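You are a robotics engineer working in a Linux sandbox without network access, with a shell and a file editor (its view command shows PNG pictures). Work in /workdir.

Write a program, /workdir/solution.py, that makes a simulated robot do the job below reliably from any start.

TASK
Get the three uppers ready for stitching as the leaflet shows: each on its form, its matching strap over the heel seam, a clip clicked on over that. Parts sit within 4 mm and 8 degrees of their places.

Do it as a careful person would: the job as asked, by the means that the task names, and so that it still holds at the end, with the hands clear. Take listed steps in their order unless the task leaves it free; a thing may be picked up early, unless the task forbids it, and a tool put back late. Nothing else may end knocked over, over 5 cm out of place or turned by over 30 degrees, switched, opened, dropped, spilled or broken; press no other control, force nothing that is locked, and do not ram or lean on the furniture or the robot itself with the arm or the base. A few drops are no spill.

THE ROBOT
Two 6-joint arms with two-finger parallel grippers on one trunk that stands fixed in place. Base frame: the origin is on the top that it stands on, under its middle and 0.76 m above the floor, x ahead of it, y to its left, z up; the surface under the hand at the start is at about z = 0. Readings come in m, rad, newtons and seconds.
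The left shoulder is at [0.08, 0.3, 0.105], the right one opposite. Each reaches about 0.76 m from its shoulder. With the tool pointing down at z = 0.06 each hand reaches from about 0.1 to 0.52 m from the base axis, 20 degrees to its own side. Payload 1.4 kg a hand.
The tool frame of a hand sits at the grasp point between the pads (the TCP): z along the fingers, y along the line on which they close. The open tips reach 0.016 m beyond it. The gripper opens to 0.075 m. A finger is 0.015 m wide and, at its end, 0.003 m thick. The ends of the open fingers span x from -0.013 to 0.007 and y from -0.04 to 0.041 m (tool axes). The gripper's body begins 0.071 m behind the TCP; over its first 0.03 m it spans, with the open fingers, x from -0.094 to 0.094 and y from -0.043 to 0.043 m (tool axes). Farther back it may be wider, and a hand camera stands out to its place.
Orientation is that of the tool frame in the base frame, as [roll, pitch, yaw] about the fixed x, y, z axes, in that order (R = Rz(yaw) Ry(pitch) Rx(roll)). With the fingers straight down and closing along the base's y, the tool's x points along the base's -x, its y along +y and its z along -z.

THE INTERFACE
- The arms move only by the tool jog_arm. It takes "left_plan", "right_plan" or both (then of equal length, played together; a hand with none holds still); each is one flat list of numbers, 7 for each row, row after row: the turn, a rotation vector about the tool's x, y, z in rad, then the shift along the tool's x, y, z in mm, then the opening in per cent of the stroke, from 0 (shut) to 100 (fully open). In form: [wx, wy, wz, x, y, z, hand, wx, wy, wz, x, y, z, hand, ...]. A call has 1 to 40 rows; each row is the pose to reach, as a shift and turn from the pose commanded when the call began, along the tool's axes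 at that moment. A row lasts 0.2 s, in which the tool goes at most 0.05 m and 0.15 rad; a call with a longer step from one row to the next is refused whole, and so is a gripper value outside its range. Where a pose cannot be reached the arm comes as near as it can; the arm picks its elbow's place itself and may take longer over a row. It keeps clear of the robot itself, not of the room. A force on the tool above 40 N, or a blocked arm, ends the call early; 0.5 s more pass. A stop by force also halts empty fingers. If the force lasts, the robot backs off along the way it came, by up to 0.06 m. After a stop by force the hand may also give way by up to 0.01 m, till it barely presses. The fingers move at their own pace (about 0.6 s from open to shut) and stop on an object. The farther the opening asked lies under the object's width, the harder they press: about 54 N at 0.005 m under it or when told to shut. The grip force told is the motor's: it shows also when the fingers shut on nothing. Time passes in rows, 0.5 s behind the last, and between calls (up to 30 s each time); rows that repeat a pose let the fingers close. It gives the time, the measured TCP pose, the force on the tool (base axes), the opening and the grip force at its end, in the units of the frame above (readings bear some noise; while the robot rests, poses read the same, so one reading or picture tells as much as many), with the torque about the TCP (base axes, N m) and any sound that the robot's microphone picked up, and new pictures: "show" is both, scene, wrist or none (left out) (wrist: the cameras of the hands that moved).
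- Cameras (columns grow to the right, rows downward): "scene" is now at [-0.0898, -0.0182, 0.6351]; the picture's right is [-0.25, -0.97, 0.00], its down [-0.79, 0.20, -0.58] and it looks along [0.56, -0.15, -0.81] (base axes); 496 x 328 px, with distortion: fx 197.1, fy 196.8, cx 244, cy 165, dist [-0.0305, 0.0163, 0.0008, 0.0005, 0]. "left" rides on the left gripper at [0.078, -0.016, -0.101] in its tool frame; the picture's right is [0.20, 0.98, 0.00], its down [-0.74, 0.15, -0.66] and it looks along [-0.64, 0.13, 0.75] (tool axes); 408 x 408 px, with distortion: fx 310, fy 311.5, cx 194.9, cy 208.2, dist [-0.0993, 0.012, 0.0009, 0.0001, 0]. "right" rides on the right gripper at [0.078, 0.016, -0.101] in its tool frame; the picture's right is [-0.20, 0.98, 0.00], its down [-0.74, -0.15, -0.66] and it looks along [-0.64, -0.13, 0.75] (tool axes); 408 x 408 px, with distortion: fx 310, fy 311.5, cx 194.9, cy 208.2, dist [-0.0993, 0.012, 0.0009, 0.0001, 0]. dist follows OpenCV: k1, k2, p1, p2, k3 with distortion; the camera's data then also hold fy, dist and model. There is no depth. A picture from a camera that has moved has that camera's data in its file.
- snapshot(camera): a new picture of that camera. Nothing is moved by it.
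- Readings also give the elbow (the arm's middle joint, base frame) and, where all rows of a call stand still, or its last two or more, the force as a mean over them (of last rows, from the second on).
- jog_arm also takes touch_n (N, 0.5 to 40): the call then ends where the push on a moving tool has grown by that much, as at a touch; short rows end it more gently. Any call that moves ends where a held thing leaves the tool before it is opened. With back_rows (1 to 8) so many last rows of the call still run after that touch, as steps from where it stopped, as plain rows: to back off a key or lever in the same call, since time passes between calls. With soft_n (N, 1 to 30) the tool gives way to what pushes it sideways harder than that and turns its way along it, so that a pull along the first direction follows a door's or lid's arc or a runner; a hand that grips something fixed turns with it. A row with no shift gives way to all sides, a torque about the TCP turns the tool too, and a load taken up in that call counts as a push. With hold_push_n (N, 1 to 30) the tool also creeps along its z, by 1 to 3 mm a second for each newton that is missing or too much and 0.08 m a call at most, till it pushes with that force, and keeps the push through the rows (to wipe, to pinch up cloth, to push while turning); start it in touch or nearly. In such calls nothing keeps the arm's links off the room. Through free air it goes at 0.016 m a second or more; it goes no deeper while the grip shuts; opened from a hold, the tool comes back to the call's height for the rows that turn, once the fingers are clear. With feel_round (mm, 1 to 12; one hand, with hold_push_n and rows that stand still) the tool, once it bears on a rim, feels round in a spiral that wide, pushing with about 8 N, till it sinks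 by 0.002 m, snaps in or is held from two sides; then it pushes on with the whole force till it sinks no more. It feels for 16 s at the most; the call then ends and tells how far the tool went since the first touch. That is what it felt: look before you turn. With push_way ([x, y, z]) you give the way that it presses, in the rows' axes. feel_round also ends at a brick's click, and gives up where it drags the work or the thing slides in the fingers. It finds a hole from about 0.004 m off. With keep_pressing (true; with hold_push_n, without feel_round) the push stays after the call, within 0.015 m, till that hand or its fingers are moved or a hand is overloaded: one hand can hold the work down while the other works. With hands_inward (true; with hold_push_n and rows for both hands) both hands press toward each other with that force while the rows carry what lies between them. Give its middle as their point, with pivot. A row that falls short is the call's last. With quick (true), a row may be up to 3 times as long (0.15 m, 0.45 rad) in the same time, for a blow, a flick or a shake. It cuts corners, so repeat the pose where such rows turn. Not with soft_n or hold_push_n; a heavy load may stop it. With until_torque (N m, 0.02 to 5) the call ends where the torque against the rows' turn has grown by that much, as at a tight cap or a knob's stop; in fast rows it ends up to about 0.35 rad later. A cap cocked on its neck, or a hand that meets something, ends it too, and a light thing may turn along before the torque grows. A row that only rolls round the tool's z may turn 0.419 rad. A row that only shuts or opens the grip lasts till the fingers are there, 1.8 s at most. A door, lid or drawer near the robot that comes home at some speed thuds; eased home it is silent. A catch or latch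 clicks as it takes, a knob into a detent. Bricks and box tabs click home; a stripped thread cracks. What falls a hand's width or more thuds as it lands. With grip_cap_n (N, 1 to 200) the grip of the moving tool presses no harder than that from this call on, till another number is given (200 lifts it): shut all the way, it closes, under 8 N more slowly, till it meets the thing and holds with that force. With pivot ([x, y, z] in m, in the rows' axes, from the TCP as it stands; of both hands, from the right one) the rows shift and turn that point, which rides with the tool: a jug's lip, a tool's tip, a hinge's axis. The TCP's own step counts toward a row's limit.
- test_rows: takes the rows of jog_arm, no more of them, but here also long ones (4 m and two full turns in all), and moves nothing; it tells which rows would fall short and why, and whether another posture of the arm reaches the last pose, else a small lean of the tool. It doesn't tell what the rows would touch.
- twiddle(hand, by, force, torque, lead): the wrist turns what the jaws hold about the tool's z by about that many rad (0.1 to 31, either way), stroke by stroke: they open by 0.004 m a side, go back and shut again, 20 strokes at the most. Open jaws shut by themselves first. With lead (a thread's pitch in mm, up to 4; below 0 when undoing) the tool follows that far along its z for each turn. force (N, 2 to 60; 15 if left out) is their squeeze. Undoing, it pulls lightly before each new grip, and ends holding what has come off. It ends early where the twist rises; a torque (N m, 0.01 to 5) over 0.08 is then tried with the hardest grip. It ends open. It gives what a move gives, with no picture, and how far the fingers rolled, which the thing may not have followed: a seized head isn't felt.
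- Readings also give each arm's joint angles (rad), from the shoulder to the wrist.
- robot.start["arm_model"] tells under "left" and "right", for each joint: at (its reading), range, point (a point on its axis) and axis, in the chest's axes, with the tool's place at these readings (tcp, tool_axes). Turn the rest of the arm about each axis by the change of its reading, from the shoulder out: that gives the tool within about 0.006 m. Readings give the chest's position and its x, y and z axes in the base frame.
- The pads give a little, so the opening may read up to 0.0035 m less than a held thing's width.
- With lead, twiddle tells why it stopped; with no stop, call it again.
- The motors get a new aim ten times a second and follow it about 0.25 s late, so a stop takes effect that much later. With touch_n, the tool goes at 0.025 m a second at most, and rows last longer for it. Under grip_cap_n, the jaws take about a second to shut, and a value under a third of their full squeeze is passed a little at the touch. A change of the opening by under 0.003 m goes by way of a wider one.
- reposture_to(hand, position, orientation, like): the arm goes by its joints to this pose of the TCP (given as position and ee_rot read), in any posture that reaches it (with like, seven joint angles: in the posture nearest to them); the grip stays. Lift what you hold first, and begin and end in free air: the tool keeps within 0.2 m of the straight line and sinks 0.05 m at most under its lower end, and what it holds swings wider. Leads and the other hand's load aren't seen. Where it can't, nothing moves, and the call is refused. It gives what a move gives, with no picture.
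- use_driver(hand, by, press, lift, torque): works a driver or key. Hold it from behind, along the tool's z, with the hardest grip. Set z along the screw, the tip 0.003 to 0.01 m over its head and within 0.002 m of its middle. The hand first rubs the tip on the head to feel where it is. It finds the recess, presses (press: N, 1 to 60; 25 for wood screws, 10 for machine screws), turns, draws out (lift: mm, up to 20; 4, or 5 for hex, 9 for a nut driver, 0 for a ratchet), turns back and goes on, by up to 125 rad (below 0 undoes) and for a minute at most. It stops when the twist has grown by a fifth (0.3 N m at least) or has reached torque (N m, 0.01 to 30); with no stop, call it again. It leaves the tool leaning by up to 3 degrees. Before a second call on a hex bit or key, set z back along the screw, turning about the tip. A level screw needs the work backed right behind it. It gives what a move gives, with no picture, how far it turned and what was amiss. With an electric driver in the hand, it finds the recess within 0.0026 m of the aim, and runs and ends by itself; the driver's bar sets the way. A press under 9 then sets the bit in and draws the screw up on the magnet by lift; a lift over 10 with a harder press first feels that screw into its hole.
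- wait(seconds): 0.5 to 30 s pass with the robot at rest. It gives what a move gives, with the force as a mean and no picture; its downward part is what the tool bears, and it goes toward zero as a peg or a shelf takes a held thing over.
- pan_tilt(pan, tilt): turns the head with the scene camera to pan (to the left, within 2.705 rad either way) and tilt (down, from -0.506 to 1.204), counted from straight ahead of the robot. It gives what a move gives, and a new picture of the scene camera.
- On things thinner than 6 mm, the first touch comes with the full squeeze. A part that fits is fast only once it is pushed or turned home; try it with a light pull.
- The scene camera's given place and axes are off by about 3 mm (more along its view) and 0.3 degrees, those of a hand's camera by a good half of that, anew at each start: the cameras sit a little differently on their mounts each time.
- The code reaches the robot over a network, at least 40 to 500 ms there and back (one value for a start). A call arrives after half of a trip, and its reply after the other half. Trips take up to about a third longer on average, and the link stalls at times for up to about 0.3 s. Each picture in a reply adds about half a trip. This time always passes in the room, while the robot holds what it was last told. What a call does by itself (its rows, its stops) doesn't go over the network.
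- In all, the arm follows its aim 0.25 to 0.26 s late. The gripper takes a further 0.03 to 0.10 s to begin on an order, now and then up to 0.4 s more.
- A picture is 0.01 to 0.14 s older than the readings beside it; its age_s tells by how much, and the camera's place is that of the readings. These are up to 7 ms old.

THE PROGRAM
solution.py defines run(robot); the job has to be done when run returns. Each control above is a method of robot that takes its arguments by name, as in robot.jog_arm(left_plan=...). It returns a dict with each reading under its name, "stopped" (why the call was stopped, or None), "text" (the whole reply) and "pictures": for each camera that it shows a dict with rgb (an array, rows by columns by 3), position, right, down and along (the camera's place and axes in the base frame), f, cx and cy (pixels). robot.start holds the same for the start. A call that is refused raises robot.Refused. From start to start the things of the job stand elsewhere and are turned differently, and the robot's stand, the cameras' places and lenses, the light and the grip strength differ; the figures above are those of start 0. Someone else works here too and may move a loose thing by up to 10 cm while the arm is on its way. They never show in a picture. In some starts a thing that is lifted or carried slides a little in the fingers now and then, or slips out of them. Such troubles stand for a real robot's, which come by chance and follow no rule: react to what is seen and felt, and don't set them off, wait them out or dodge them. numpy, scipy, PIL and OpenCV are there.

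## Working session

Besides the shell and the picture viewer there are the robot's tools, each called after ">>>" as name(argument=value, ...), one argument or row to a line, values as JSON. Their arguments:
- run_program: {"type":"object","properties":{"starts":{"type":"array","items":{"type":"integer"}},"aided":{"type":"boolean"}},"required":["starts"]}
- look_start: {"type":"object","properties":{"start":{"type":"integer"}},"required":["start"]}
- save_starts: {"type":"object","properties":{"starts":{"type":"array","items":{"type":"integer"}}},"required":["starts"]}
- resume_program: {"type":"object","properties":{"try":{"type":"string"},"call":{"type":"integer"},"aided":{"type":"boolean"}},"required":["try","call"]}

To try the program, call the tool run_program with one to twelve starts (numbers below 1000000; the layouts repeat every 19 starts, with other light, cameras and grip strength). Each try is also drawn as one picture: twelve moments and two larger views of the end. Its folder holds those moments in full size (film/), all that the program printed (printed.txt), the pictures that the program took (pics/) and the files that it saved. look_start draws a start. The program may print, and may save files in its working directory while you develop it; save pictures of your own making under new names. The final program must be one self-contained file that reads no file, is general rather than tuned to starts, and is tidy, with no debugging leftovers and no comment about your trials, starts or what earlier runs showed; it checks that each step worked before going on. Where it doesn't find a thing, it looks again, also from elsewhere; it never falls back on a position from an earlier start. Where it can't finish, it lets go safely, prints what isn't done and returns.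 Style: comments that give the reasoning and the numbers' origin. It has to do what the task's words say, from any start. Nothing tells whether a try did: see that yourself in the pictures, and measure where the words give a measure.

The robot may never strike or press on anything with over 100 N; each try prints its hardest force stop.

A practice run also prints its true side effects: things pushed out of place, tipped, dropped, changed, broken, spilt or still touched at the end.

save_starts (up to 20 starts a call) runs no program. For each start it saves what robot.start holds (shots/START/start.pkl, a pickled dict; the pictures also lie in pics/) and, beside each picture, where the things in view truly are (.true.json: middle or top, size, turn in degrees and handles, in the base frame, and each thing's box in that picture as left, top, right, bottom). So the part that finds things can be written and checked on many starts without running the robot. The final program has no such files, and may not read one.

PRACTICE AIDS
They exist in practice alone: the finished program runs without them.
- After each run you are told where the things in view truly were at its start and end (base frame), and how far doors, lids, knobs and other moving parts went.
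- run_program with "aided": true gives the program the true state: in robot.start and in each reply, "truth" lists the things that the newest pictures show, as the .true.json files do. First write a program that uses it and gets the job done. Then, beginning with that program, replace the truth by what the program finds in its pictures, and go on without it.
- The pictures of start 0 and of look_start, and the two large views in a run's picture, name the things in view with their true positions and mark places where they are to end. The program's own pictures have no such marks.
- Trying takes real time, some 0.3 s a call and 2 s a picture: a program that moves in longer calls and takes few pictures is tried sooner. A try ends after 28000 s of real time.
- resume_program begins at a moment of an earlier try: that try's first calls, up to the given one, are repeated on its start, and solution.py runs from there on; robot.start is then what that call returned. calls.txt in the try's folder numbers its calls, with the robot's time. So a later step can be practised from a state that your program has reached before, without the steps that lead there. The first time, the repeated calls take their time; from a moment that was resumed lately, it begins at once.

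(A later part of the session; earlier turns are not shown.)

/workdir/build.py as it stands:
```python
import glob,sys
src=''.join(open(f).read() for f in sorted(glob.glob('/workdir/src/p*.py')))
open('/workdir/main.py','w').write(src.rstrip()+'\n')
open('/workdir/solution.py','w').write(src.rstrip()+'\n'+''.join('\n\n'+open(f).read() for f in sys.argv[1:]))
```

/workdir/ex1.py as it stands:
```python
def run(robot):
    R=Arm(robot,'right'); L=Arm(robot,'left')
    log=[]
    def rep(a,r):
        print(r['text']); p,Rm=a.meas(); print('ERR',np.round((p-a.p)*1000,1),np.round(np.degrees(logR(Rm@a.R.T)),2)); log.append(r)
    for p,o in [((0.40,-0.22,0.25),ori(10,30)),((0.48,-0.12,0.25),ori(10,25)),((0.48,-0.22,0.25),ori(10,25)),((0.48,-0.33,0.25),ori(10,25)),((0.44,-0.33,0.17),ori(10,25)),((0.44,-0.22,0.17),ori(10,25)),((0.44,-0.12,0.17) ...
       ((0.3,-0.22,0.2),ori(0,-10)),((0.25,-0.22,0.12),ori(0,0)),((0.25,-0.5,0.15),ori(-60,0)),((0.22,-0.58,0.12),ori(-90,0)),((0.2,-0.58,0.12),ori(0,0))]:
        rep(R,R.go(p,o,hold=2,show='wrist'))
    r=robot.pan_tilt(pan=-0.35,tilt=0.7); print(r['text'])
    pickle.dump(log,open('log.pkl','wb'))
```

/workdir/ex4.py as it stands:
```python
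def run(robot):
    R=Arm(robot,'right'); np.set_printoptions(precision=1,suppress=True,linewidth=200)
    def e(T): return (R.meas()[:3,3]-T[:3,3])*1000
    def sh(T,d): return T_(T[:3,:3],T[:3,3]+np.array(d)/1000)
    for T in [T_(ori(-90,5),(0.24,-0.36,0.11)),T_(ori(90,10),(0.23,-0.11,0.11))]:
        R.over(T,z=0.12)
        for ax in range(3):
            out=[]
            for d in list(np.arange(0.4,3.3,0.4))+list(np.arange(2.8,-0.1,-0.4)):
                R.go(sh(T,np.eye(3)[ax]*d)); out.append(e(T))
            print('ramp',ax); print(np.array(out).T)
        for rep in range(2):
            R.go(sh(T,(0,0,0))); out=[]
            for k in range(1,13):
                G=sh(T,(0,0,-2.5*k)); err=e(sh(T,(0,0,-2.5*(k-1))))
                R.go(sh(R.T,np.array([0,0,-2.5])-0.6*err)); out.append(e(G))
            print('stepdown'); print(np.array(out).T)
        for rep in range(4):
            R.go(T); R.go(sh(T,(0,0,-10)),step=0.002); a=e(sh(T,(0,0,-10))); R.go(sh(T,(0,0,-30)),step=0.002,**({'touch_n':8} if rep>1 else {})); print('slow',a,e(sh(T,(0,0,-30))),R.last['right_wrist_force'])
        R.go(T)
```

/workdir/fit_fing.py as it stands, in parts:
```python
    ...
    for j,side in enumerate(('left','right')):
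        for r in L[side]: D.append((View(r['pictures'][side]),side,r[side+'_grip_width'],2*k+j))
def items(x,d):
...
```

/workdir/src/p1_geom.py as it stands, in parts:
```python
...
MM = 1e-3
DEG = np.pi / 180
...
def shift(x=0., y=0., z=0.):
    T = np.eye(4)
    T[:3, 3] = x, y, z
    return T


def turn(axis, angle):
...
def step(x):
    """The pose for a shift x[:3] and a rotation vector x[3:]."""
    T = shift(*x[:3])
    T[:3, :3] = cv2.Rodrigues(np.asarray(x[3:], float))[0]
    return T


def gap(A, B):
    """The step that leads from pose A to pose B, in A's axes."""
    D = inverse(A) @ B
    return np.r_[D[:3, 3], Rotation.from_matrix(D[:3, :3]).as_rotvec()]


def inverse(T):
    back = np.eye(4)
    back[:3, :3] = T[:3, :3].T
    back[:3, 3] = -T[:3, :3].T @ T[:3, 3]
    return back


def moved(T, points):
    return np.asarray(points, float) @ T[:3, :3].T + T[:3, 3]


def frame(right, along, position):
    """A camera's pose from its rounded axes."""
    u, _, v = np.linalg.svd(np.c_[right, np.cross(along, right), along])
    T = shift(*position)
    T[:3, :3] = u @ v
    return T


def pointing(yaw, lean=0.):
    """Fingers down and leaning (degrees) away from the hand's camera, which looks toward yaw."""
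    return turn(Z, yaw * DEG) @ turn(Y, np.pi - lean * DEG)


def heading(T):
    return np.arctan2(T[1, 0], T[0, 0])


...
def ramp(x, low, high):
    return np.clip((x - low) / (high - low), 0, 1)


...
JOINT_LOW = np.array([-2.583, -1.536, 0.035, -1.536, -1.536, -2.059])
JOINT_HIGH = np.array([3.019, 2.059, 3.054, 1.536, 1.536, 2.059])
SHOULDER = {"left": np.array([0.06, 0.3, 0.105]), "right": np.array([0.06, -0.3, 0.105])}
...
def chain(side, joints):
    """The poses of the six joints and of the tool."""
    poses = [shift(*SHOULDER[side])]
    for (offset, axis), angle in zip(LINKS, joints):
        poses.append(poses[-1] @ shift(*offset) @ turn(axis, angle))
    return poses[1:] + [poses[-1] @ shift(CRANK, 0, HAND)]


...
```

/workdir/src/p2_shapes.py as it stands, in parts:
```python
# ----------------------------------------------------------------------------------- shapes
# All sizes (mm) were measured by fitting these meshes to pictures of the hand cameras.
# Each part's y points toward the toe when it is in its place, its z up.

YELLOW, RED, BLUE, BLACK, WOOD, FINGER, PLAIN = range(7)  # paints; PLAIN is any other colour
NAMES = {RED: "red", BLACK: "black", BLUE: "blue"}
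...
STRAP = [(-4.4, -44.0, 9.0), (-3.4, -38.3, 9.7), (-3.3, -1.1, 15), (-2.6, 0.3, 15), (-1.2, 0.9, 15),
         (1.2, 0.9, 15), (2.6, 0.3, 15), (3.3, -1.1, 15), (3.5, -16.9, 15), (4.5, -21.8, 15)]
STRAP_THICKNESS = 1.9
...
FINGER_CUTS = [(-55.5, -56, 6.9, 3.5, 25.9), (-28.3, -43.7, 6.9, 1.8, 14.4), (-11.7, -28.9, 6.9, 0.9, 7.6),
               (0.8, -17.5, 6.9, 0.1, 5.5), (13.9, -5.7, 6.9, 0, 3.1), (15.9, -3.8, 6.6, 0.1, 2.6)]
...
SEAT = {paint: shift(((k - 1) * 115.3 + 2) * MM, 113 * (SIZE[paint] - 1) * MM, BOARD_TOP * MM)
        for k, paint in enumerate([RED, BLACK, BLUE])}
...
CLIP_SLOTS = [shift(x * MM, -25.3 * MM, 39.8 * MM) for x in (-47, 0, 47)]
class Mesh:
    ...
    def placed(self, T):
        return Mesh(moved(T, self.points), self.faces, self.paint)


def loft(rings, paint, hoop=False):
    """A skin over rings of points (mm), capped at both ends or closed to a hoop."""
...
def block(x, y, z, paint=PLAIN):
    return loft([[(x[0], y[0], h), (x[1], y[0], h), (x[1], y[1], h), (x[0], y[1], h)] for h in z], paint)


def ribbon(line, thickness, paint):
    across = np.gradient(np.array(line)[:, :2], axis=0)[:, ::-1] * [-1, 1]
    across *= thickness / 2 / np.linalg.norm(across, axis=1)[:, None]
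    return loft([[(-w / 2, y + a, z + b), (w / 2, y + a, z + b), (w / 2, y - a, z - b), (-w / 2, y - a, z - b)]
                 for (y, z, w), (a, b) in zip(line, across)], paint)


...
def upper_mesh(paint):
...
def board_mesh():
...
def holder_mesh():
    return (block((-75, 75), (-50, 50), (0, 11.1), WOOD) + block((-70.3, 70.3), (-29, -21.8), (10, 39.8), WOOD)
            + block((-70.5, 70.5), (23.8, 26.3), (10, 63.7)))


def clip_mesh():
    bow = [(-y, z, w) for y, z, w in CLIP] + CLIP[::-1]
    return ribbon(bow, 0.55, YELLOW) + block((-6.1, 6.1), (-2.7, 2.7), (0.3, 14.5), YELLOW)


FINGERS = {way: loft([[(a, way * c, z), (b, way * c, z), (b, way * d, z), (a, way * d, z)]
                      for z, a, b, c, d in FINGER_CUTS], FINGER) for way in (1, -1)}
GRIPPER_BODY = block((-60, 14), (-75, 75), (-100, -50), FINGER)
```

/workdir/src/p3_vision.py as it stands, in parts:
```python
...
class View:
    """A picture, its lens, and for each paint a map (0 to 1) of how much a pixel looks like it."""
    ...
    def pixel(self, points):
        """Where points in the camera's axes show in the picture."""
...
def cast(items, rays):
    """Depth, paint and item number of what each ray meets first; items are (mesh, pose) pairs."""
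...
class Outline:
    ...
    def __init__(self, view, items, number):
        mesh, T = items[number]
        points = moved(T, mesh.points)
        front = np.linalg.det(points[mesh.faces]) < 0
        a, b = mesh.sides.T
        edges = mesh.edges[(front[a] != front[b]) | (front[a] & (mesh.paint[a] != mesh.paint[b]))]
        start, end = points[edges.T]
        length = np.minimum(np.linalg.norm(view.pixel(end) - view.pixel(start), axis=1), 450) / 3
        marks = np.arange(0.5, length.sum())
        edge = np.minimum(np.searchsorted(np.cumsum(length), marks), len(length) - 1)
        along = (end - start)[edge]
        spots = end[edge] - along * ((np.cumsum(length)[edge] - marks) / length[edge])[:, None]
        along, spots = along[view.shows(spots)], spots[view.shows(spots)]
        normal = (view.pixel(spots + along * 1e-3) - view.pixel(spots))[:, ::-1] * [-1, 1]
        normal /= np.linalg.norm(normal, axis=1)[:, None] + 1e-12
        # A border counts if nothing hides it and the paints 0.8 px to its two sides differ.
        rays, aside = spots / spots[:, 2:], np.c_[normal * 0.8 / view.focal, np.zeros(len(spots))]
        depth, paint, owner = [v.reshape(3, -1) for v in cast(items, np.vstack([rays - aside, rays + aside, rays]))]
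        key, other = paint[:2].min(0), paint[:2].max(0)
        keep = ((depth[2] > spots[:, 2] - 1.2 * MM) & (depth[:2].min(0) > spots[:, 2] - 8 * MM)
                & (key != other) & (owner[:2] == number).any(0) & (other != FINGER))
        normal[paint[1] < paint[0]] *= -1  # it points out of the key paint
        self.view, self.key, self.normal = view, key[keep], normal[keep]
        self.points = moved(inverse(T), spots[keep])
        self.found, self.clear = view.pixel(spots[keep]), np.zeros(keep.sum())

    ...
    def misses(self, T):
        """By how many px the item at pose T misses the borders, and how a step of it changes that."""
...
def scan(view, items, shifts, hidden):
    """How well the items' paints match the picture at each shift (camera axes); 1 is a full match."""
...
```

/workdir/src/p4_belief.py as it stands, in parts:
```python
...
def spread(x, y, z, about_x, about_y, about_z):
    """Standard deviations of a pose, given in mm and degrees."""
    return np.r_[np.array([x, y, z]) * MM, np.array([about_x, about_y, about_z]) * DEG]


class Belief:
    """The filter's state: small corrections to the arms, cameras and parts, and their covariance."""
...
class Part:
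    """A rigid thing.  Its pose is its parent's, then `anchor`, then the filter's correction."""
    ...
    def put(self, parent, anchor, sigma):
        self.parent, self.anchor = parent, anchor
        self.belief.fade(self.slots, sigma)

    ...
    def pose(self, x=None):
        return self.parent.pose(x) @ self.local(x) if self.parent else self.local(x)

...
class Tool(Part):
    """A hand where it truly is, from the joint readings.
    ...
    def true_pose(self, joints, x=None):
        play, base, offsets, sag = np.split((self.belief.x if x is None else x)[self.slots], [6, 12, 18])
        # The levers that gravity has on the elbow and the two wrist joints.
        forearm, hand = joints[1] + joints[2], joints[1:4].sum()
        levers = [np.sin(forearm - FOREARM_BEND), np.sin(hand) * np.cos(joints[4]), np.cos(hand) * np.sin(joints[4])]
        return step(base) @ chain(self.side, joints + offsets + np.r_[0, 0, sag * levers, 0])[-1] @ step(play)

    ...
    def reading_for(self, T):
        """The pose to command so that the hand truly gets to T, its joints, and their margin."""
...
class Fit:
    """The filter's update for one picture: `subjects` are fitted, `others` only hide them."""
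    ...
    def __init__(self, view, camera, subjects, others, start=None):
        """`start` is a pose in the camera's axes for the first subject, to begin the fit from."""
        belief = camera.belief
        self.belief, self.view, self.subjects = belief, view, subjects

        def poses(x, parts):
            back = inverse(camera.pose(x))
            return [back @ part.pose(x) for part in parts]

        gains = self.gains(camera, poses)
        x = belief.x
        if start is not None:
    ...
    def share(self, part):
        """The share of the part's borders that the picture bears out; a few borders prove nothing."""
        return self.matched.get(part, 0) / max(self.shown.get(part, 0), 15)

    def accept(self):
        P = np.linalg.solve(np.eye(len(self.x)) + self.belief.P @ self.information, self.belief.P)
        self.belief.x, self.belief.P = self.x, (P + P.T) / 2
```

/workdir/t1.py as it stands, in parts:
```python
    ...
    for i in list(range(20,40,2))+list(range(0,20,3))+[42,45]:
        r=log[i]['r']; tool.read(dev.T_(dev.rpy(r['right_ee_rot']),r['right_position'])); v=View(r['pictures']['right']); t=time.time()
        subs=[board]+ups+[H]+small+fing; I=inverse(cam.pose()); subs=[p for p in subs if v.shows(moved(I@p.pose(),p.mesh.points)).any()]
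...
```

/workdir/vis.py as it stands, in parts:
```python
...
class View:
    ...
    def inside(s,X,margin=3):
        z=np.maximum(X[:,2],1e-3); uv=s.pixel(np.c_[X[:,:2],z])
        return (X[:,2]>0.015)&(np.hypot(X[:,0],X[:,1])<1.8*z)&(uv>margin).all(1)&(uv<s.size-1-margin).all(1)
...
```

View /workdir/v/a.png

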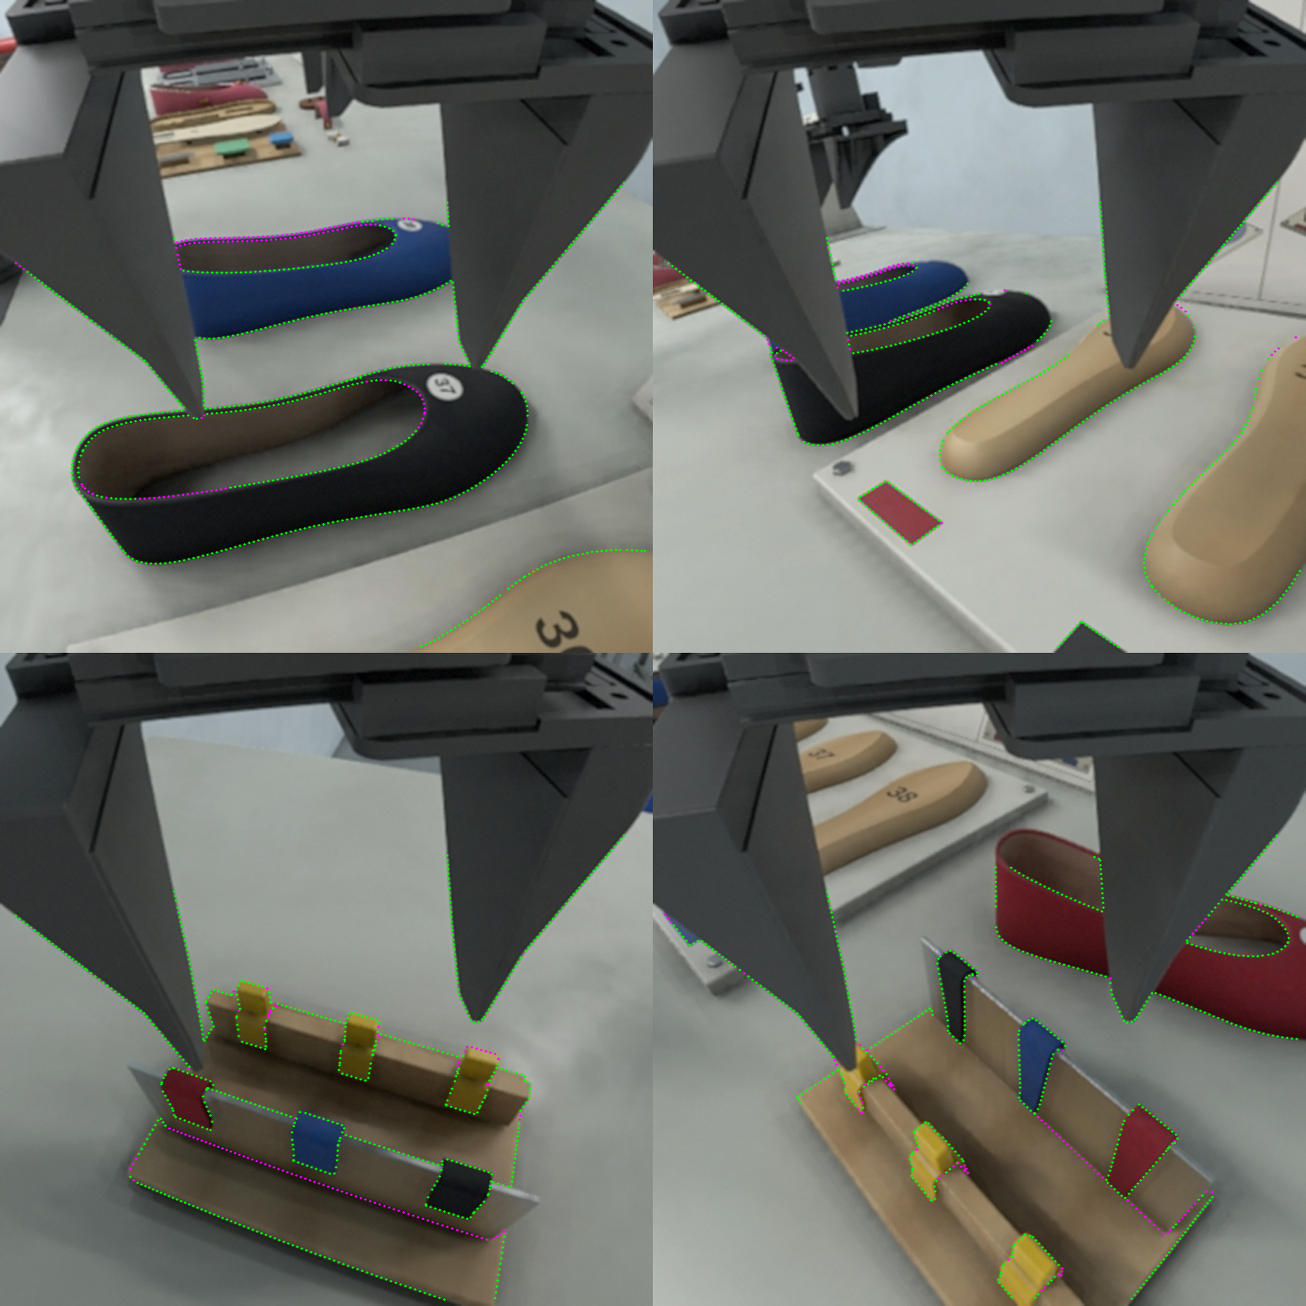

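```bash
cd /workdir/src && python3 - <<'E'
import re
p='p2_shapes.py'; s=open(p).read()
s=s.replace("YELLOW, RED, BLUE, BLACK, WOOD, FINGER, PLAIN = range(7)  # paints; PLAIN is any other colour","YELLOW, RED, BLUE, BLACK, WOOD, FINGER, STEEL, PLAIN = range(8)  # paints; PLAIN is any other colour")
s=s.replace("block((-70.5, 70.5), (23.8, 26.3), (10, 63.7)))","block((-70.5, 70.5), (23.8, 26.3), (10, 63.7), STEEL))")
s=s.replace('''FINGERS = {way: loft([[(a, way * c, z), (b, way * c, z), (b, way * d, z), (a, way * d, z)]
                      for z, a, b, c, d in FINGER_CUTS], FINGER) for way in (1, -1)}
GRIPPER_BODY = block((-60, 14), (-75, 75), (-100, -50), FINGER)
''','''def fingers_mesh(width):
    one, other = [loft([[(a, way * c, z), (b, way * c, z), (b, way * d, z), (a, way * d, z)]
                        for z, a, b, c, d in FINGER_CUTS], FINGER).placed(shift(0, way * width / 2))
                  for way in (1, -1)]
    return one + other
''')
open(p,'w').write(s)
p='p3_vision.py'; s=open(p).read()
a=s.index("        # A border counts if nothing hides it"); b=s.index("        self.view, self.key, self.normal")
s=s[:a]+'''        rays, aside = spots / spots[:, 2:], np.c_[normal / view.focal, np.zeros(len(spots))]
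        probes = np.vstack([rays + px * aside for px in (-0.8, 0.8, -1.9, 1.9, 0)])
        depth, paint, owner = [answer.reshape(5, -1) for answer in cast(items, probes)]
        key, other, flip = paint[:2].min(0), paint[:2].max(0), paint[1] < paint[0]
        # A border counts if nothing hides it, its two sides differ and its paint is wider than
        # the blur.  The steel plate mirrors the wood, so there is no border between those two.
        keep = ((depth[4] > spots[:, 2] - 1.2 * MM) & (depth[:2].min(0) > spots[:, 2] - 8 * MM)
                & (owner[:2] == number).any(0) & (key != other) & (key <= FINGER) & (other != FINGER)
                & (np.where(flip, paint[3], paint[2]) == key) & ((key != WOOD) | (other != STEEL)))
        normal[flip] *= -1  # it points out of the key paint
'''+s[b:]
s=s.replace("        belief = camera.belief\n","        belief = camera.belief\n")
open(p,'w').write(s)
p='p4_belief.py'; s=open(p).read()
s=s.replace("self.belief, self.view, self.subjects = belief, view, subjects","self.belief, self.view, self.camera, self.subjects = belief, view, camera, subjects")
open(p,'w').write(s)
E
cat > p5_motion.py <<'E'
# ----------------------------------------------------------------------------------- motion

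class Trouble(Exception):
    """A step did not work out; the text says what was seen or felt."""


STROKE = 0.075
JOINT_MARGIN = 0.02  # the arm rests up to 0.01 rad off its command; twice that is kept from a joint's end
# Points on the fingers, the gripper's body with the camera, and the wrist (tool axes).
HAND_POINTS = MM * np.array(
    [(0, y, 16) for y in (-41, 0, 41)] + [(x, y, -28) for x in (-44, 7) for y in (-52, 52)]
    + [(x, y, z) for x in (-80, -30, 20) for y in (-60, 0, 60) for z in (-60, -100)]
    + [(x, y, z) for x in (60, 94) for y in (-35, 35) for z in (-71, -120)]
    + [(x, y, z) for x in (-85, 0) for y in (-40, 40) for z in (-160, -220)])


def clearance(points, boxes):
    """Each point's distance from the nearest box (pose, low corner, high corner); negative inside."""
    least = np.full(points.shape[:-1], np.inf)
    for T, low, high in boxes:
        local = moved(inverse(T), points)
        out = np.maximum(low - local, local - high)
        least = np.minimum(least, np.linalg.norm(np.maximum(out, 0), axis=-1) + np.minimum(out.max(-1), 0))
    return least


class Arm:
    """One arm with its gripper and camera.  All poses that it is given are true ones."""

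    def __init__(self, cell, side):
        self.cell, self.side, self.held, self.opening = cell, side, None, STROKE
        belief, way = cell.belief, 1 if side == "right" else -1
        self.tool = Tool(belief, side)
        # The camera's nominal mount; at each start it sits about a millimetre off that.
        self.camera = Part(belief, side + " camera")
        self.camera.put(self.tool, frame([-0.2025 * way, 0.9793, 0], [-0.6426, -0.1329 * way, 0.7546],
                                         [0.0778, 0.016 * way, -0.1007]), spread(1, 1, 2, 0.15, 0.15, 0.15))
        self.fingers = Part(belief, "fingers")
        self.housing = Part(belief, "housing", block((-60, 14), (-75, 75), (-100, -50), FINGER))
        for part in self.fingers, self.housing:
            part.put(self.tool, np.eye(4), np.zeros(6))

    def read(self, reply):
        self.reading = shift(*reply[self.side + "_position"])
        self.reading[:3, :3] = Rotation.from_euler("xyz", reply[self.side + "_ee_rot"]).as_matrix()
        self.width = reply[self.side + "_grip_width"]
        self.force = np.array(reply[self.side + "_wrist_force"])
        self.tool.read(self.reading)
        self.fingers.mesh = fingers_mesh(self.width)

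    def outline(self):
        """Generous blocks round the whole arm, for what it hides from the head's camera."""
        _, shoulder, elbow, wrist, _, _, tool = chain(self.side, self.tool.joints)
        return (block((-50, 50), (-50, 50), (-105, 45), FINGER).placed(shift(*SHOULDER[self.side]))
                + block((-42, 42), (-50, 50), (-42, 305), FINGER).placed(shoulder)
                + block((-95, 10), (-45, 45), (0, 280), FINGER).placed(elbow)
                + block((-45, 45), (-50, 50), (-35, 115), FINGER).placed(wrist)
                + block((-85, 100), (-65, 65), (-170, -55), FINGER).placed(tool)
                + block((-50, 12), (-55, 55), (-55, 20), FINGER).placed(tool))

    def margin(self, *poses):
        return min(self.tool.reading_for(T)[2] for T in poses) - JOINT_MARGIN

    def jog(self, steps, **options):
        """One call; `steps` lead from where the hand is.  Tells whether a touch ended it."""
        plan = [float(v) for x in steps for v in (*x[3:], *x[:3] / MM, 100 * self.opening / STROKE)]
        reply = self.cell.call("jog_arm", **{self.side + "_plan": plan}, **options)
        if self.held and self.width < self.held.thickness / 2:
            lost, self.held = self.held, None
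            lost.anchor = None
            raise Trouble(f"the {lost.name} has left the fingers")
        if reply["stopped"] and "touch_n" not in options:
            raise Trouble(f"the {self.side} arm was stopped: {reply['stopped']}")
        return bool(reply["stopped"])

    def follow(self, readings, **options):
        """Rows count from the hand's reading, so the arm's lag never adds up from call to call."""
        readings = list(readings) + [readings[-1]]  # the last row lets the arm come to rest
        return any(self.jog([gap(self.reading, T) for T in readings[k:k + 30]], **options)
                   for k in range(0, len(readings), 30))

    def grip(self, opening):
        self.opening = float(np.clip(opening, 0, STROKE))
        self.jog([np.zeros(6)] * 3)

    def glide(self, goal, stride=0.015, **options):
        """Go straight to `goal`."""
        goal, _, margin = self.tool.reading_for(goal)
        if margin < 0:
            raise Trouble(f"the {self.side} arm cannot reach the pose")
        way = gap(self.reading, goal)
        rows = int(max(np.linalg.norm(way[:3]) / stride, np.linalg.norm(way[3:]) / 0.08)) + 1
        return self.follow([self.reading @ step(way * (k + 1) / rows) for k in range(rows)], **options)

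    def rise(self, height):
        """Go straight up, or as far as the arm can without leaning."""
        for part in (1, 0.8, 0.6, 0.4, 0.2):
            goal = shift(z=height * part) @ self.tool.pose()
            if self.margin(goal) > -JOINT_MARGIN / 2:
                self.glide(goal, stride=0.008)
                return

    def settle(self, goal, tolerance=0.6 * MM):
        """Friction leaves the hand 1 to 3 mm off its command: steer the rest away."""
        for _ in range(5):
            error = gap(self.tool.pose(), goal)
            if np.linalg.norm(error[:3]) > 0.01 or np.linalg.norm(error[3:]) > 0.08:
                self.glide(goal)
            elif np.linalg.norm(error[:3]) > tolerance or np.linalg.norm(error[3:]) > 0.7 * DEG:
                self.jog([0.8 * error])
            else:
                return

    def lower(self, goal, limit, stride=2.5 * MM):
        """Go down to `goal` in short calls that each steer back to the vertical line through it.

        Ends early once the hand bears `limit` newtons more than it began with; tells if so."""
        unloaded = self.force[2]
        for _ in range(int((self.tool.pose()[2, 3] - goal[2, 3]) / stride) + 8):
            now = self.tool.pose()
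            left = now[2, 3] - goal[2, 3]
            if left < 0.4 * MM:
                return False
            # A gain of 0.6 sideways keeps the joints' stick and slip from swinging up.
            down = np.r_[now[2, :3], 0, 0, 0] * -min(left + 0.3 * MM, stride)
            self.jog([down + 0.6 * gap(now, shift(z=left) @ goal)])
            if self.force[2] - unloaded > limit:
                return True
        return True

    def body_points(self, held=None, hold=None):
        """Points (tool axes) that must stay clear, with those of a part held at pose `hold`."""
        points = HAND_POINTS.copy()
        if held:
            points[:7, 1] *= ramp(held.thickness / STROKE, -0.3, 1)
            points = np.vstack([points, moved(hold, held.mesh.points[::len(held.mesh.points) // 60 + 1])])
        return points

    def travel(self, goal):
        """Go to `goal` by the joints, on the shortest of some routes that keeps clear of things."""
        def joints_for(T):
            return np.clip(self.tool.reading_for(T)[1], JOINT_LOW + JOINT_MARGIN, JOINT_HIGH - JOINT_MARGIN)

        def raised(T, height):
            return shift(z=max(height - T[2, 3], 0)) @ T

        start, boxes = self.tool.pose(), self.cell.obstacles(self.held)
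        points = self.body_points(self.held, self.held.local() if self.held else None)
        routes = []
        for height, radius in itertools.product((0, 0.10, 0.13, 0.16, 0.2), (None, 0.3, 0.24)):
            stops = [joints_for(raised(T, height)) for T in (start, goal)]
            if radius:  # draw the hand in on the way, as round the leaflet's edge
                between = [self.tool.true_pose(stops[0] + (stops[1] - stops[0]) * part) for part in (0.2, 0.8)]
                outs = [T[:2, 3] - SHOULDER[self.side][:2] for T in between]
                stops[1:1] = [joints_for(shift(*out * (radius / np.linalg.norm(out) - 1)) @ T)
                              for T, out in zip(between, outs)]
            stops = [self.tool.joints] + stops + [joints_for(goal)]
            path = np.vstack([np.linspace(a, b, int(abs(b - a).max() / 0.05) + 2)[1:] for a, b in zip(stops, stops[1:])])
            swept = np.array([moved(self.tool.true_pose(joints), points) for joints in path])
            tight = np.maximum(0.03 - clearance(swept, boxes).min(1), 0) / 0.01
            routes.append((np.sum(tight ** 3) + abs(np.diff(stops, axis=0)).sum(), stops))
        stops = min(routes, key=lambda route: route[0])[1]
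        readings = []
        for a, b in zip(stops, stops[1:]):
            # Rows of 35 mm and 0.11 rad leave room for the lag below the 50 mm and 0.15 rad allowed.
            fine = [chain(self.side, joints)[-1] for joints in np.linspace(a, b, 11)]
            hops = np.array([gap(A, B) for A, B in zip(fine, fine[1:])]) * 10 / np.repeat([0.035, 0.11], 3)
            rows = int(np.linalg.norm(hops.reshape(-1, 3), axis=1).max()) + 1
            readings += [chain(self.side, joints)[-1] for joints in np.linspace(a, b, rows + 1)[1:]]
        self.follow(readings)

    def park(self, swing):
        """Wait high above the table, turned by `swing` degrees about the shoulder."""
        goal = shift(*SHOULDER[self.side][:2]) @ turn(Z, swing * DEG) @ shift(0.3, 0, 0.17) @ pointing(0, 22)
        if np.linalg.norm(gap(self.tool.pose(), goal)[:3]) > 0.03:
            self.travel(goal)


E
cat > p6_cell.py <<'E'
# ------------------------------------------------------------------------------- the cell

ON_TABLE = spread(6, 6, 0.3, 0.2, 0.2, 3)  # a loose thing: flat on the table, but it may have been nudged
ON_SLOT = spread(2, 0.5, 0.3, 2, 1, 1.5)   # straps and clips slide along their plate and rail
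GOOD = 0.6  # share of borders matched: a right fit has over 0.7, a wrong one under 0.5
# Swing of the right and the left arm (degrees) and the head's pan, for views past the arms.
LOOKOUTS = [(-50, 35, 0), (42, 35, -0.75), (-15, -20, 0.1), (15, 50, -0.6), (-85, 70, -0.35)]


class Cell:
    """The robot and what it knows of the things round it."""

    def __init__(self, robot):
        self.robot, self.belief = robot, Belief()
        self.arms = {side: Arm(self, side) for side in ("right", "left")}
        self.head = Part(self.belief, "head camera")
        self.head.put(None, np.eye(4), spread(2.5, 2.5, 4, 0.3, 0.3, 0.3))
        self.shade = Part(self.belief, "robot")
        self.shade.anchor = np.eye(4)
        self.board = self.new("board", board_mesh(), WOOD)
        self.holder = self.new("holder", holder_mesh(), WOOD)
        self.uppers = {paint: self.new(f"{NAMES[paint]} upper", upper_mesh(paint), paint, 0.055) for paint in SEAT}
        self.straps = {paint: self.new(f"{NAMES[paint]} strap", ribbon(STRAP, STRAP_THICKNESS, paint), paint, 0.008)
                       for paint in SEAT}
        self.clips = [self.new("clip", clip_mesh(), YELLOW, 0.0054) for _ in CLIP_SLOTS]
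        self.things = [self.board, self.holder, *self.uppers.values(), *self.straps.values(), *self.clips]
        for clip, slot in zip(self.clips, CLIP_SLOTS):
            clip.put(self.holder, slot, ON_SLOT)
        self.read(robot.start)

    def new(self, name, mesh, paint, thickness=None):
        part = Part(self.belief, name, mesh, paint)
        part.thickness = thickness  # between the fingers
        return part

    def read(self, reply):
        self.reply = reply
        for arm in self.arms.values():
            arm.read(reply)

    def call(self, control, **arguments):
        self.read(getattr(self.robot, control)(**arguments))
        return self.reply

    def riders(self, part):
        return [thing for thing in self.things if thing.parent is part and thing.anchor is not None]

    def obstacles(self, *but):
        """Boxes round everything that the hands and what they hold must not meet."""
        boxes = [(shift(z=-1), -np.ones(3) * [2, 2, 1], np.ones(3) * [2, 2, 1]),  # the table
                 (shift(), np.array([-0.06, -0.06, 0]), np.array([0.06, 0.06, 1]))]  # the head's pole
        for shoulder in SHOULDER.values():  # each arm's foot plate and first two joints
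            boxes += [(shift(*shoulder[:2]), np.array([-0.05, -0.1, 0]), np.array([0.05, 0.1, 0.025])),
                      (shift(*shoulder[:2]), np.array([-0.05, -0.05, 0]), np.array([0.055, 0.05, 0.15]))]
        if self.board.known():  # the leaflet stands behind the board's toe end and leans away from it
            boxes.append((self.board.pose() @ shift(0, 0.155) @ turn(X, -15 * DEG),
                          np.array([-0.24, 0, -0.05]), np.array([0.24, 0.2, 0.3])))
        return boxes + [(thing.pose(), thing.mesh.points.min(0), thing.mesh.points.max(0))
                        for thing in self.things if thing.known() and thing not in but]

    # -- looking

    def fit(self, view, camera, subjects, start=None):
        hiding = [self.shade] if camera is self.head else [
            part for arm in self.arms.values() if arm.camera is camera for part in (arm.fingers, arm.housing)]
        others = [part for part in self.things + hiding if part.known() and part not in subjects]
        return Fit(view, camera, subjects, others, start)

    def hidden(self, view, camera, parts):
        """Which pixels these parts cover."""
        grid = np.stack(np.meshgrid(*[np.arange(1, size, 3) for size in view.size]), -1)
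        back = inverse(camera.pose())
        owner = cast([(part.mesh, back @ part.pose()) for part in parts], view.rays(grid))[2]
        covered = (owner >= 0).reshape(grid.shape[:2]).astype(np.uint8)
        return cv2.resize(covered, tuple(view.size), interpolation=cv2.INTER_NEAREST) > 0

    def search(self, view, camera, part, poses, shifts, hidden, sigma):
        """Try the part at all `poses` and `shifts` (base frame), and keep the best if it fits."""
        back, riders = inverse(camera.pose()), self.riders(part)
        hits = []
        for T in poses:
            items = [(part.mesh, back @ T)] + [(rider.mesh, back @ T @ rider.local()) for rider in riders]
            scores = scan(view, items, shifts @ back[:3, :3].T, hidden)
            hits.append((scores.max(), shift(*shifts[scores.argmax()]) @ T))
        known, best = part.anchor, (0, None)
        base = inverse(part.parent.pose()) if part.parent else np.eye(4)
        for _, T in sorted(hits, key=lambda hit: -hit[0])[:4]:
            part.put(part.parent, base @ T, sigma)
            fit = self.fit(view, camera, [part])
            best = max(best, (fit.share(part) * fit.matched[part] ** 0.25 * (fit.share(part) > GOOD), part.anchor, fit),
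                       key=lambda choice: choice[0])
        part.anchor = best[1] if best[0] else known
        if best[0]:
            best[2].accept()
        return best[0] > 0

    def spot(self, view, part, hidden):
        """Look for a part all over the table in a picture of the head's camera."""
        eye = self.head.pose()
        blobs = cv2.GaussianBlur(view.maps[part.paint] * ~hidden, (0, 0), 3.5)
        v, u = np.nonzero((blobs == cv2.dilate(blobs, np.ones((17, 17)))) & (blobs > 0.25))
        rays = view.rays(np.c_[u, v][np.argsort(-blobs[v, u])]) @ eye[:3, :3].T
        seeds = eye[:3, 3] + rays * ((0.02 - eye[2, 3]) / np.minimum(rays[:, 2:], -1e-3))
        # Only what the right arm can reach, or the left can hand on to it, is worth a look.
        seeds = [seed for seed in seeds if 0 < seed[0] < 0.75 and -0.9 < seed[1] < 0.42][:8]
        # An upper's blob is its toe cap, 80 mm ahead of its middle.
        focus = shift(0, -0.08) if part in self.uppers.values() else shift()
        poses = [shift(*seed[:2]) @ turn(Z, yaw * DEG) @ focus for seed in seeds for yaw in range(0, 360, 15)]
        return self.search(view, self.head, part, poses, grid_of(0.06, 0.006), hidden, ON_TABLE)

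    def find(self, *parts):
        """Find parts with the head's camera, moving the arms out of its way."""
        for part in parts:
            part.put(None, None, ON_TABLE)
        for right, left, pan in LOOKOUTS:
            self.arms["left"].park(left)
            self.arms["right"].park(right)
            picture = self.call("pan_tilt", pan=pan, tilt=0.98)["pictures"]["scene"]
            view, self.head.anchor = View(picture), frame(picture["right"], picture["along"], picture["position"])
            self.shade.mesh = (self.arms["right"].outline() + self.arms["left"].outline()
                               + block((-55, 55), (-55, 55), (0, 40), FINGER) + block((-25, 25), (-25, 25), (0, 560), FINGER))
            for part in parts:
                if not part.known():
                    self.spot(view, part, self.hidden(view, self.head, [self.shade]))
            if all(part.known() for part in parts):
                return
        raise Trouble("not found: " + ", ".join(part.name for part in parts if not part.known()))

    def look(self, arm, *wanted):
        """Fit parts in a new picture of the hand's camera; returns those that are not as expected.

        The board and the empty fingers are fitted too: they tie down the camera."""
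        self.view = view = View(self.call("snapshot", camera=arm.side)["pictures"][arm.side])
        subjects = list(dict.fromkeys([*wanted, self.board] + ([] if arm.held else [arm.fingers])))
        while subjects:
            fit = self.fit(view, arm.camera, subjects)
            wrong = [part for part in subjects if fit.share(part) < GOOD and (fit.shown[part] or part in wanted)]
            if not wrong:
                fit.accept()
                break
            subjects.remove(min(wrong, key=fit.share))
        return [part for part in wanted if part not in subjects]


def grid_of(reach, pitch):
    line = np.arange(-reach, reach + pitch / 2, pitch)
    return np.array([(x, y, 0) for x in line for y in line])


E
cat > p7_job.py <<'E'
def run(robot):
    cell = Cell(robot)
    cell.find(cell.board, cell.holder, *cell.uppers.values())
E
cd .. ; cat > dbg.py <<'E'
# ---- development only
import pickle as _pk, time as _tm, traceback as _tb
np.set_printoptions(precision=1, suppress=True, linewidth=200)
_LOG, _N = [], [0]
def _draw(fit, k=2):
    v = fit.view; im = cv2.resize((255*(v.rgb/255)**0.75).astype(np.uint8), None, fx=k, fy=k, interpolation=cv2.INTER_CUBIC)
    for part, o in zip(fit.subjects, fit.outlines):
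        T = inverse(fit.camera.pose(fit.x)) @ part.pose(fit.x); uv = v.pixel(moved(T, o.points)); e = abs(o.misses(T)[0])
        for u, m, c in zip(uv, e, o.clear):
            cv2.circle(im, tuple(np.round(((u+.5)*k-.5)*16).astype(int)), 13, (0, 255, 0) if c > 0.3 and m < 1 else (255, 0, 255), -1, cv2.LINE_AA, 4)
    return im[::-1, ::-1].copy() if 'head' not in fit.camera.name else im
_F = open('trace.txt', 'w')
def _t(*a): print(*a, file=_F, flush=True)
_fit0 = Cell.fit
def _fit(self, view, camera, subjects, start=None):
    f = _fit0(self, view, camera, subjects, start); _N[0] += 1
    _t(f'  fit{_N[0]} c{len(_LOG)}', ' '.join(f'{p.name}:{f.matched[p]}/{f.shown[p]}' for p in subjects), 'cam', gap(camera.pose(), camera.pose(f.x))*[1e3, 1e3, 1e3, 57, 57, 57])
    cv2.imwrite(f'fit{_N[0]:03d}.jpg', _draw(f)[..., ::-1], [cv2.IMWRITE_JPEG_QUALITY, 88])
    return f
Cell.fit = _fit
_call0 = Cell.call
def _call(self, control, **k):
    r = _call0(self, control, **k); _LOG.append((control, k, dict(r)))
    odd = [l for l in r['text'].split('\n') if not l.startswith(('left_', 'right_', 'chest', 'head', 'time', 'right joints', 'left joints'))]
    if control == 'jog_arm':
        s = 'right' if 'right_plan' in k else 'left'; a = self.arms[s]
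        _t(f'c{len(_LOG)} t{r["time"]:.0f} {s[0]} n{len(k[s+"_plan"])//7}', a.tool.pose()[:3, 3]*1e3, 'F', a.force, f'w{a.width*1e3:.1f}', r['stopped'] or '', *odd)
    elif odd: _t(control, *odd)
    return r
Cell.call = _call
_init0 = Cell.__init__
def _init(self, robot): _init0(self, robot); globals()['_CELL'] = self
Cell.__init__ = _init
_print0 = print
def print(*a, **k):
    _print0(*a, **k)
    if 'file' not in k: _print0('##', *a, file=_F, flush=True)
_run0 = run
def run(robot):
    t = _tm.process_time()
    try: _run0(robot)
    except Exception: print(_tb.format_exc()[-900:])
    for p in _CELL.things:
        if p.known(): _t('END', p.name, p.pose()[:3, 3]*1e3, round(heading(p.pose())/DEG, 1), p.parent and p.parent.name)
    _t('arm', _CELL.belief.x[_CELL.arms['right'].tool.slots][12:]/DEG)
    print('calls', len(_LOG), 'cpu', round(_tm.process_time()-t), 'time', _CELL.reply['time'])
    _pk.dump((dict(robot.start), _LOG), open('log.pkl', 'wb'))
E
python3 build.py dbg.py; python3 -c "import main"; df -h /workdir | tail -1
```

```text
/dev/vda        252G  1.5G   80G   2% /
```

>>> run_program(
  starts=[0,1,7,14],
)

```text
start 0: the program ran to its end; ended at 43 s after 5 calls; force stops 0; side effects: none; picture: runs/007_start0/film.png
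truly, at the start (base frame, m): red moulded upper middle [0.389, -0.581, 0.027], turned -158.0 degrees; red folded strap middle [0.25, -0.627, 0.043], turned -94.0 degrees; black moulded upper middle [0.319, 0.006, 0.028], turned -88.0 degrees; black folded strap middle [0.257, -0.534, 0.043], turned -94.0 degrees; blue moulded upper middle [0.364, 0.168, 0.029], turned -85.0 degrees; blue folded strap middle [0.253, -0.581, 0.043], turned -94.0 degrees; binding clip middle [0.207, -0.53, 0.04], turned -94.0 degrees; binding clip middle [0.204, -0.577, 0.04], turned -94.0 degrees; binding clip middle [0.2, -0.624, 0.04], turned -94.0 degrees; gel heel pad middle [0.375, 0.47, 0.018], turned -90.0 degrees; leaflet middle [0.598, -0.216, 0.135], turned -88.0 degrees; white bow middle [0.45, 0.475, 0.005], turned -82.0 degrees; parts rest middle [0.3, 0.512, 0.008], turned -90.0 degrees; right insole middle [0.295, 0.55, 0.017], turned -90.0 degrees; strap holder middle [0.228, -0.579, 0.032], turned -94.0 degrees; right cup sole middle [0.3, 0.647, 0.007], turned -88.0 degrees
truly, at the end (base frame, m): red moulded upper middle [0.389, -0.581, 0.027], turned -158.0 degrees; black moulded upper middle [0.319, 0.006, 0.028], turned -88.0 degrees; blue moulded upper middle [0.364, 0.168, 0.029], turned -85.0 degrees; gel heel pad middle [0.375, 0.47, 0.018], turned -90.0 degrees; parts rest middle [0.3, 0.512, 0.008], turned -90.0 degrees; white bow middle [0.45, 0.475, 0.005], turned -82.0 degrees; leaflet middle [0.598, -0.216, 0.135], turned -88.0 degrees
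^^^^^^^^^^^^^^^^^^^^^^^^^^^^^^^^^^^^^^^^^^^^^^^^^^^^^^^^
  File "solution.py", line 906, in spot
    rays = view.rays(np.c_[u, v][np.argsort(-blobs[v, u])]) @ eye[:3, :3].T
           ~~~~~~~~~^^^^^^^^^^^^^^^^^^^^^^^^^^^^^^^^^^^^^^^
  File "solution.py", line 313, in rays
    flat = cv2.undistortPoints(flat, np.eye(3), self.dist).reshape(-1, 2)
           ~~~~~~~~~~~~~~~~~~~^^^^^^^^^^^^^^^^^^^^^^^^^^^^
cv2.error: OpenCV(4.12.0) /io/opencv/modules/calib3d/src/undistort.dispatch.cpp:347: error: (-215:Assertion failed) CV_IS_MAT(_src) && CV_IS_MAT(_dst) && (_src->rows == 1 || _src->cols == 1) && (_dst->rows == 1 || _dst->cols == 1) && _src->cols + _src->rows - 1 == _dst->rows + _dst->cols - 1 && (CV_MAT_TYPE(_src->type) == CV_32FC2 || CV_MAT_TYPE(_src->type) == CV_64FC2) && (CV_MAT_TYPE(_dst->type) == CV_32FC2 || CV_MAT_TYPE(_dst->type) == CV_64FC2) in function 'cvUndistortPointsInternal'


calls 5 cpu 41 time 43.1

start 1: the program ran to its end; ended at 111 s after 14 calls; force stops 0; side effects: none; picture: runs/007_start1/film.png
truly, at the start (base frame, m): red moulded upper middle [0.467, -0.684, 0.027], turned 173.0 degrees; black moulded upper middle [0.351, -0.07, 0.028], turned -89.0 degrees; black folded strap middle [0.249, -0.622, 0.043], turned -55.0 degrees; blue moulded upper middle [0.195, 0.117, 0.029], turned 61.0 degrees; blue folded strap middle [0.276, -0.66, 0.043], turned -55.0 degrees; binding clip middle [0.208, -0.651, 0.04], turned -55.0 degrees; binding clip middle [0.235, -0.689, 0.04], turned -55.0 degrees; binding clip middle [0.262, -0.728, 0.04], turned -55.0 degrees; gel heel pad middle [0.375, 0.37, 0.018], turned -90.0 degrees; white bow middle [0.45, 0.375, 0.005], turned -82.0 degrees; forefoot cushion middle [0.313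, 0.37, 0.017], turned -90.0 degrees; parts rest middle [0.3, 0.412, 0.008], turned -90.0 degrees; leaflet middle [0.593, -0.297, 0.135], turned -89.0 degrees; steel shank middle [0.24, 0.37, 0.017], turned -90.0 degrees; right insole middle [0.295, 0.45, 0.017], turned -90.0 degrees; low heel middle [0.458, 0.547, 0.007], turned -86.0 degrees
truly, at the end (base frame, m): red moulded upper middle [0.467, -0.684, 0.027], turned 173.0 degrees; red folded strap middle [0.303, -0.699, 0.043], turned -55.0 degrees; black moulded upper middle [0.351, -0.07, 0.028], turned -89.0 degrees; black folded strap middle [0.249, -0.622, 0.043], turned -55.0 degrees; blue moulded upper middle [0.195, 0.117, 0.029], turned 61.0 degrees; blue folded strap middle [0.276, -0.66, 0.043], turned -55.0 degrees; binding clip middle [0.208, -0.651, 0.04], turned -55.0 degrees; binding clip middle [0.235, -0.689, 0.04], turned -55.0 degrees; binding clip middle [0.262, -0.728, 0.04], turned -55.0 degrees; right cup sole middle [0.3, 0.547, 0.007], turned -88.0 degrees; strap holder middle [0.255, -0.675, 0.032], turned -55.0 degrees; right insole middle [0.295, 0.45, 0.017], turned -90.0 degrees; steel shank middle [0.24, 0.37, 0.017], turned -90.0 degrees; parts rest middle [0.3, 0.412, 0.008], turned -90.0 degrees; forefoot cushion middle [0.313, 0.37, 0.017], turned -90.0 degrees; gel heel pad middle [0.375, 0.37, 0.018], turned -90.0 degrees
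calls 14 cpu 88 time 111.2

start 7: the program ran to its end; ended at 110 s after 14 calls; force stops 0; side effects: none; picture: runs/007_start7/film.png
truly, at the start (base frame, m): red moulded upper middle [0.406, -0.543, 0.027], turned -180.0 degrees; red folded strap middle [0.202, -0.599, 0.043], turned -87.0 degrees; black moulded upper middle [0.197, -0.019, 0.028], turned 88.0 degrees; black folded strap middle [0.196, -0.506, 0.043], turned -87.0 degrees; blue moulded upper middle [0.201, 0.194, 0.029], turned 1.0 degrees; blue folded strap middle [0.199, -0.552, 0.043], turned -87.0 degrees; binding clip middle [0.147, -0.509, 0.04], turned -87.0 degrees; binding clip middle [0.149, -0.555, 0.04], turned -87.0 degrees; binding clip middle [0.152, -0.602, 0.04], turned -87.0 degrees; leaflet middle [0.598, -0.267, 0.135], turned -87.0 degrees; gel heel pad middle [0.375, 0.47, 0.018], turned -90.0 degrees; white bow middle [0.45, 0.475, 0.005], turned -82.0 degrees; parts rest middle [0.3, 0.512, 0.008], turned -90.0 degrees; right insole middle [0.295, 0.55, 0.017], turned -90.0 degrees; strap holder middle [0.174, -0.554, 0.032], turned -87.0 degrees; right cup sole middle [0.3, 0.647, 0.007], turned -88.0 degrees
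truly, at the end (base frame, m): red moulded upper middle [0.406, -0.543, 0.027], turned -180.0 degrees; red folded strap middle [0.202, -0.599, 0.043], turned -87.0 degrees; black moulded upper middle [0.197, -0.019, 0.028], turned 88.0 degrees; blue moulded upper middle [0.201, 0.194, 0.029], turned 1.0 degrees; binding clip middle [0.149, -0.555, 0.04], turned -87.0 degrees; binding clip middle [0.152, -0.602, 0.04], turned -87.0 degrees; strap holder middle [0.174, -0.554, 0.032], turned -87.0 degrees; steel shank middle [0.24, 0.47, 0.017], turned -90.0 degrees; right insole middle [0.295, 0.55, 0.017], turned -90.0 degrees; right cup sole middle [0.3, 0.647, 0.007], turned -88.0 degrees; parts rest middle [0.3, 0.512, 0.008], turned -90.0 degrees; forefoot cushion middle [0.313, 0.47, 0.017], turned -90.0 degrees; gel heel pad middle [0.375, 0.47, 0.018], turned -90.0 degrees; low heel middle [0.458, 0.647, 0.007], turned -86.0 degrees; white bow middle [0.45, 0.475, 0.005], turned -82.0 degrees
Traceback (most recent call last):
  File "solution.py", line 999, in run
    try: _run0(robot)
         ~~~~~^^^^^^^
  File "solution.py", line 956, in run
    cell.find(cell.board, cell.holder, *cell.uppers.values())
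    ~~~~~~~~~^^^^^^^^^^^^^^^^^^^^^^^^^^^^^^^^^^^^^^^^^^^^^^^^
  File "solution.py", line 931, in find
    raise Trouble("not found: " + ", ".join(part.name for part in parts if not part.known()))
<run_path>.Trouble: not found: holder, black upper

calls 14 cpu 91 time 109.4

start 14: the program ran to its end; ended at 93 s after 14 calls; force stops 0; side effects: none; picture: runs/007_start14/film.png
truly, at the start (base frame, m): red folded strap middle [0.186, -0.662, 0.043], turned -127.0 degrees; black moulded upper middle [0.199, -0.025, 0.028], turned -74.0 degrees; black folded strap middle [0.243, -0.586, 0.043], turned -127.0 degrees; blue moulded upper middle [0.133, 0.143, 0.029], turned 109.0 degrees; blue folded strap middle [0.214, -0.624, 0.043], turned -127.0 degrees; binding clip middle [0.202, -0.556, 0.04], turned -127.0 degrees; binding clip middle [0.174, -0.594, 0.04], turned -127.0 degrees; binding clip middle [0.146, -0.632, 0.04], turned -127.0 degrees; leaflet middle [0.551, -0.243, 0.135], turned -92.0 degrees; white bow middle [0.4, 0.425, 0.005], turned -82.0 degrees; gel heel pad middle [0.325, 0.42, 0.018], turned -90.0 degrees; forefoot cushion middle [0.263, 0.42, 0.017], turned -90.0 degrees; parts rest middle [0.25, 0.462, 0.008], turned -90.0 degrees; right insole middle [0.245, 0.5, 0.017], turned -90.0 degrees; right cup sole middle [0.25, 0.597, 0.007], turned -88.0 degrees; strap holder middle [0.194, -0.609, 0.032], turned -127.0 degrees
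truly, at the end (base frame, m): red moulded upper middle [0.466, -0.611, 0.027], turned -147.0 degrees; red folded strap middle [0.186, -0.662, 0.043], turned -127.0 degrees; black moulded upper middle [0.199, -0.025, 0.028], turned -74.0 degrees; blue moulded upper middle [0.133, 0.143, 0.029], turned 109.0 degrees; blue folded strap middle [0.214, -0.624, 0.043], turned -127.0 degrees; binding clip middle [0.146, -0.632, 0.04], turned -127.0 degrees; right cup sole middle [0.25, 0.597, 0.007], turned -88.0 degrees; right insole middle [0.245, 0.5, 0.017], turned -90.0 degrees; strap holder middle [0.194, -0.609, 0.032], turned -127.0 degrees; parts rest middle [0.25, 0.462, 0.008], turned -90.0 degrees; steel shank middle [0.19, 0.42, 0.017], turned -90.0 degrees; forefoot cushion middle [0.263, 0.42, 0.017], turned -90.0 degrees; gel heel pad middle [0.325, 0.42, 0.018], turned -90.0 degrees; low heel middle [0.408, 0.597, 0.007], turned -86.0 degrees; white bow middle [0.4, 0.425, 0.005], turned -82.0 degrees
Traceback (most recent call last):
  File "solution.py", line 999, in run
    try: _run0(robot)
         ~~~~~^^^^^^^
  File "solution.py", line 956, in run
    cell.find(cell.board, cell.holder, *cell.uppers.values())
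    ~~~~~~~~~^^^^^^^^^^^^^^^^^^^^^^^^^^^^^^^^^^^^^^^^^^^^^^^^
  File "solution.py", line 931, in find
    raise Trouble("not found: " + ", ".join(part.name for part in parts if not part.known()))
<run_path>.Trouble: not found: black upper

calls 14 cpu 72 time 93.1
```

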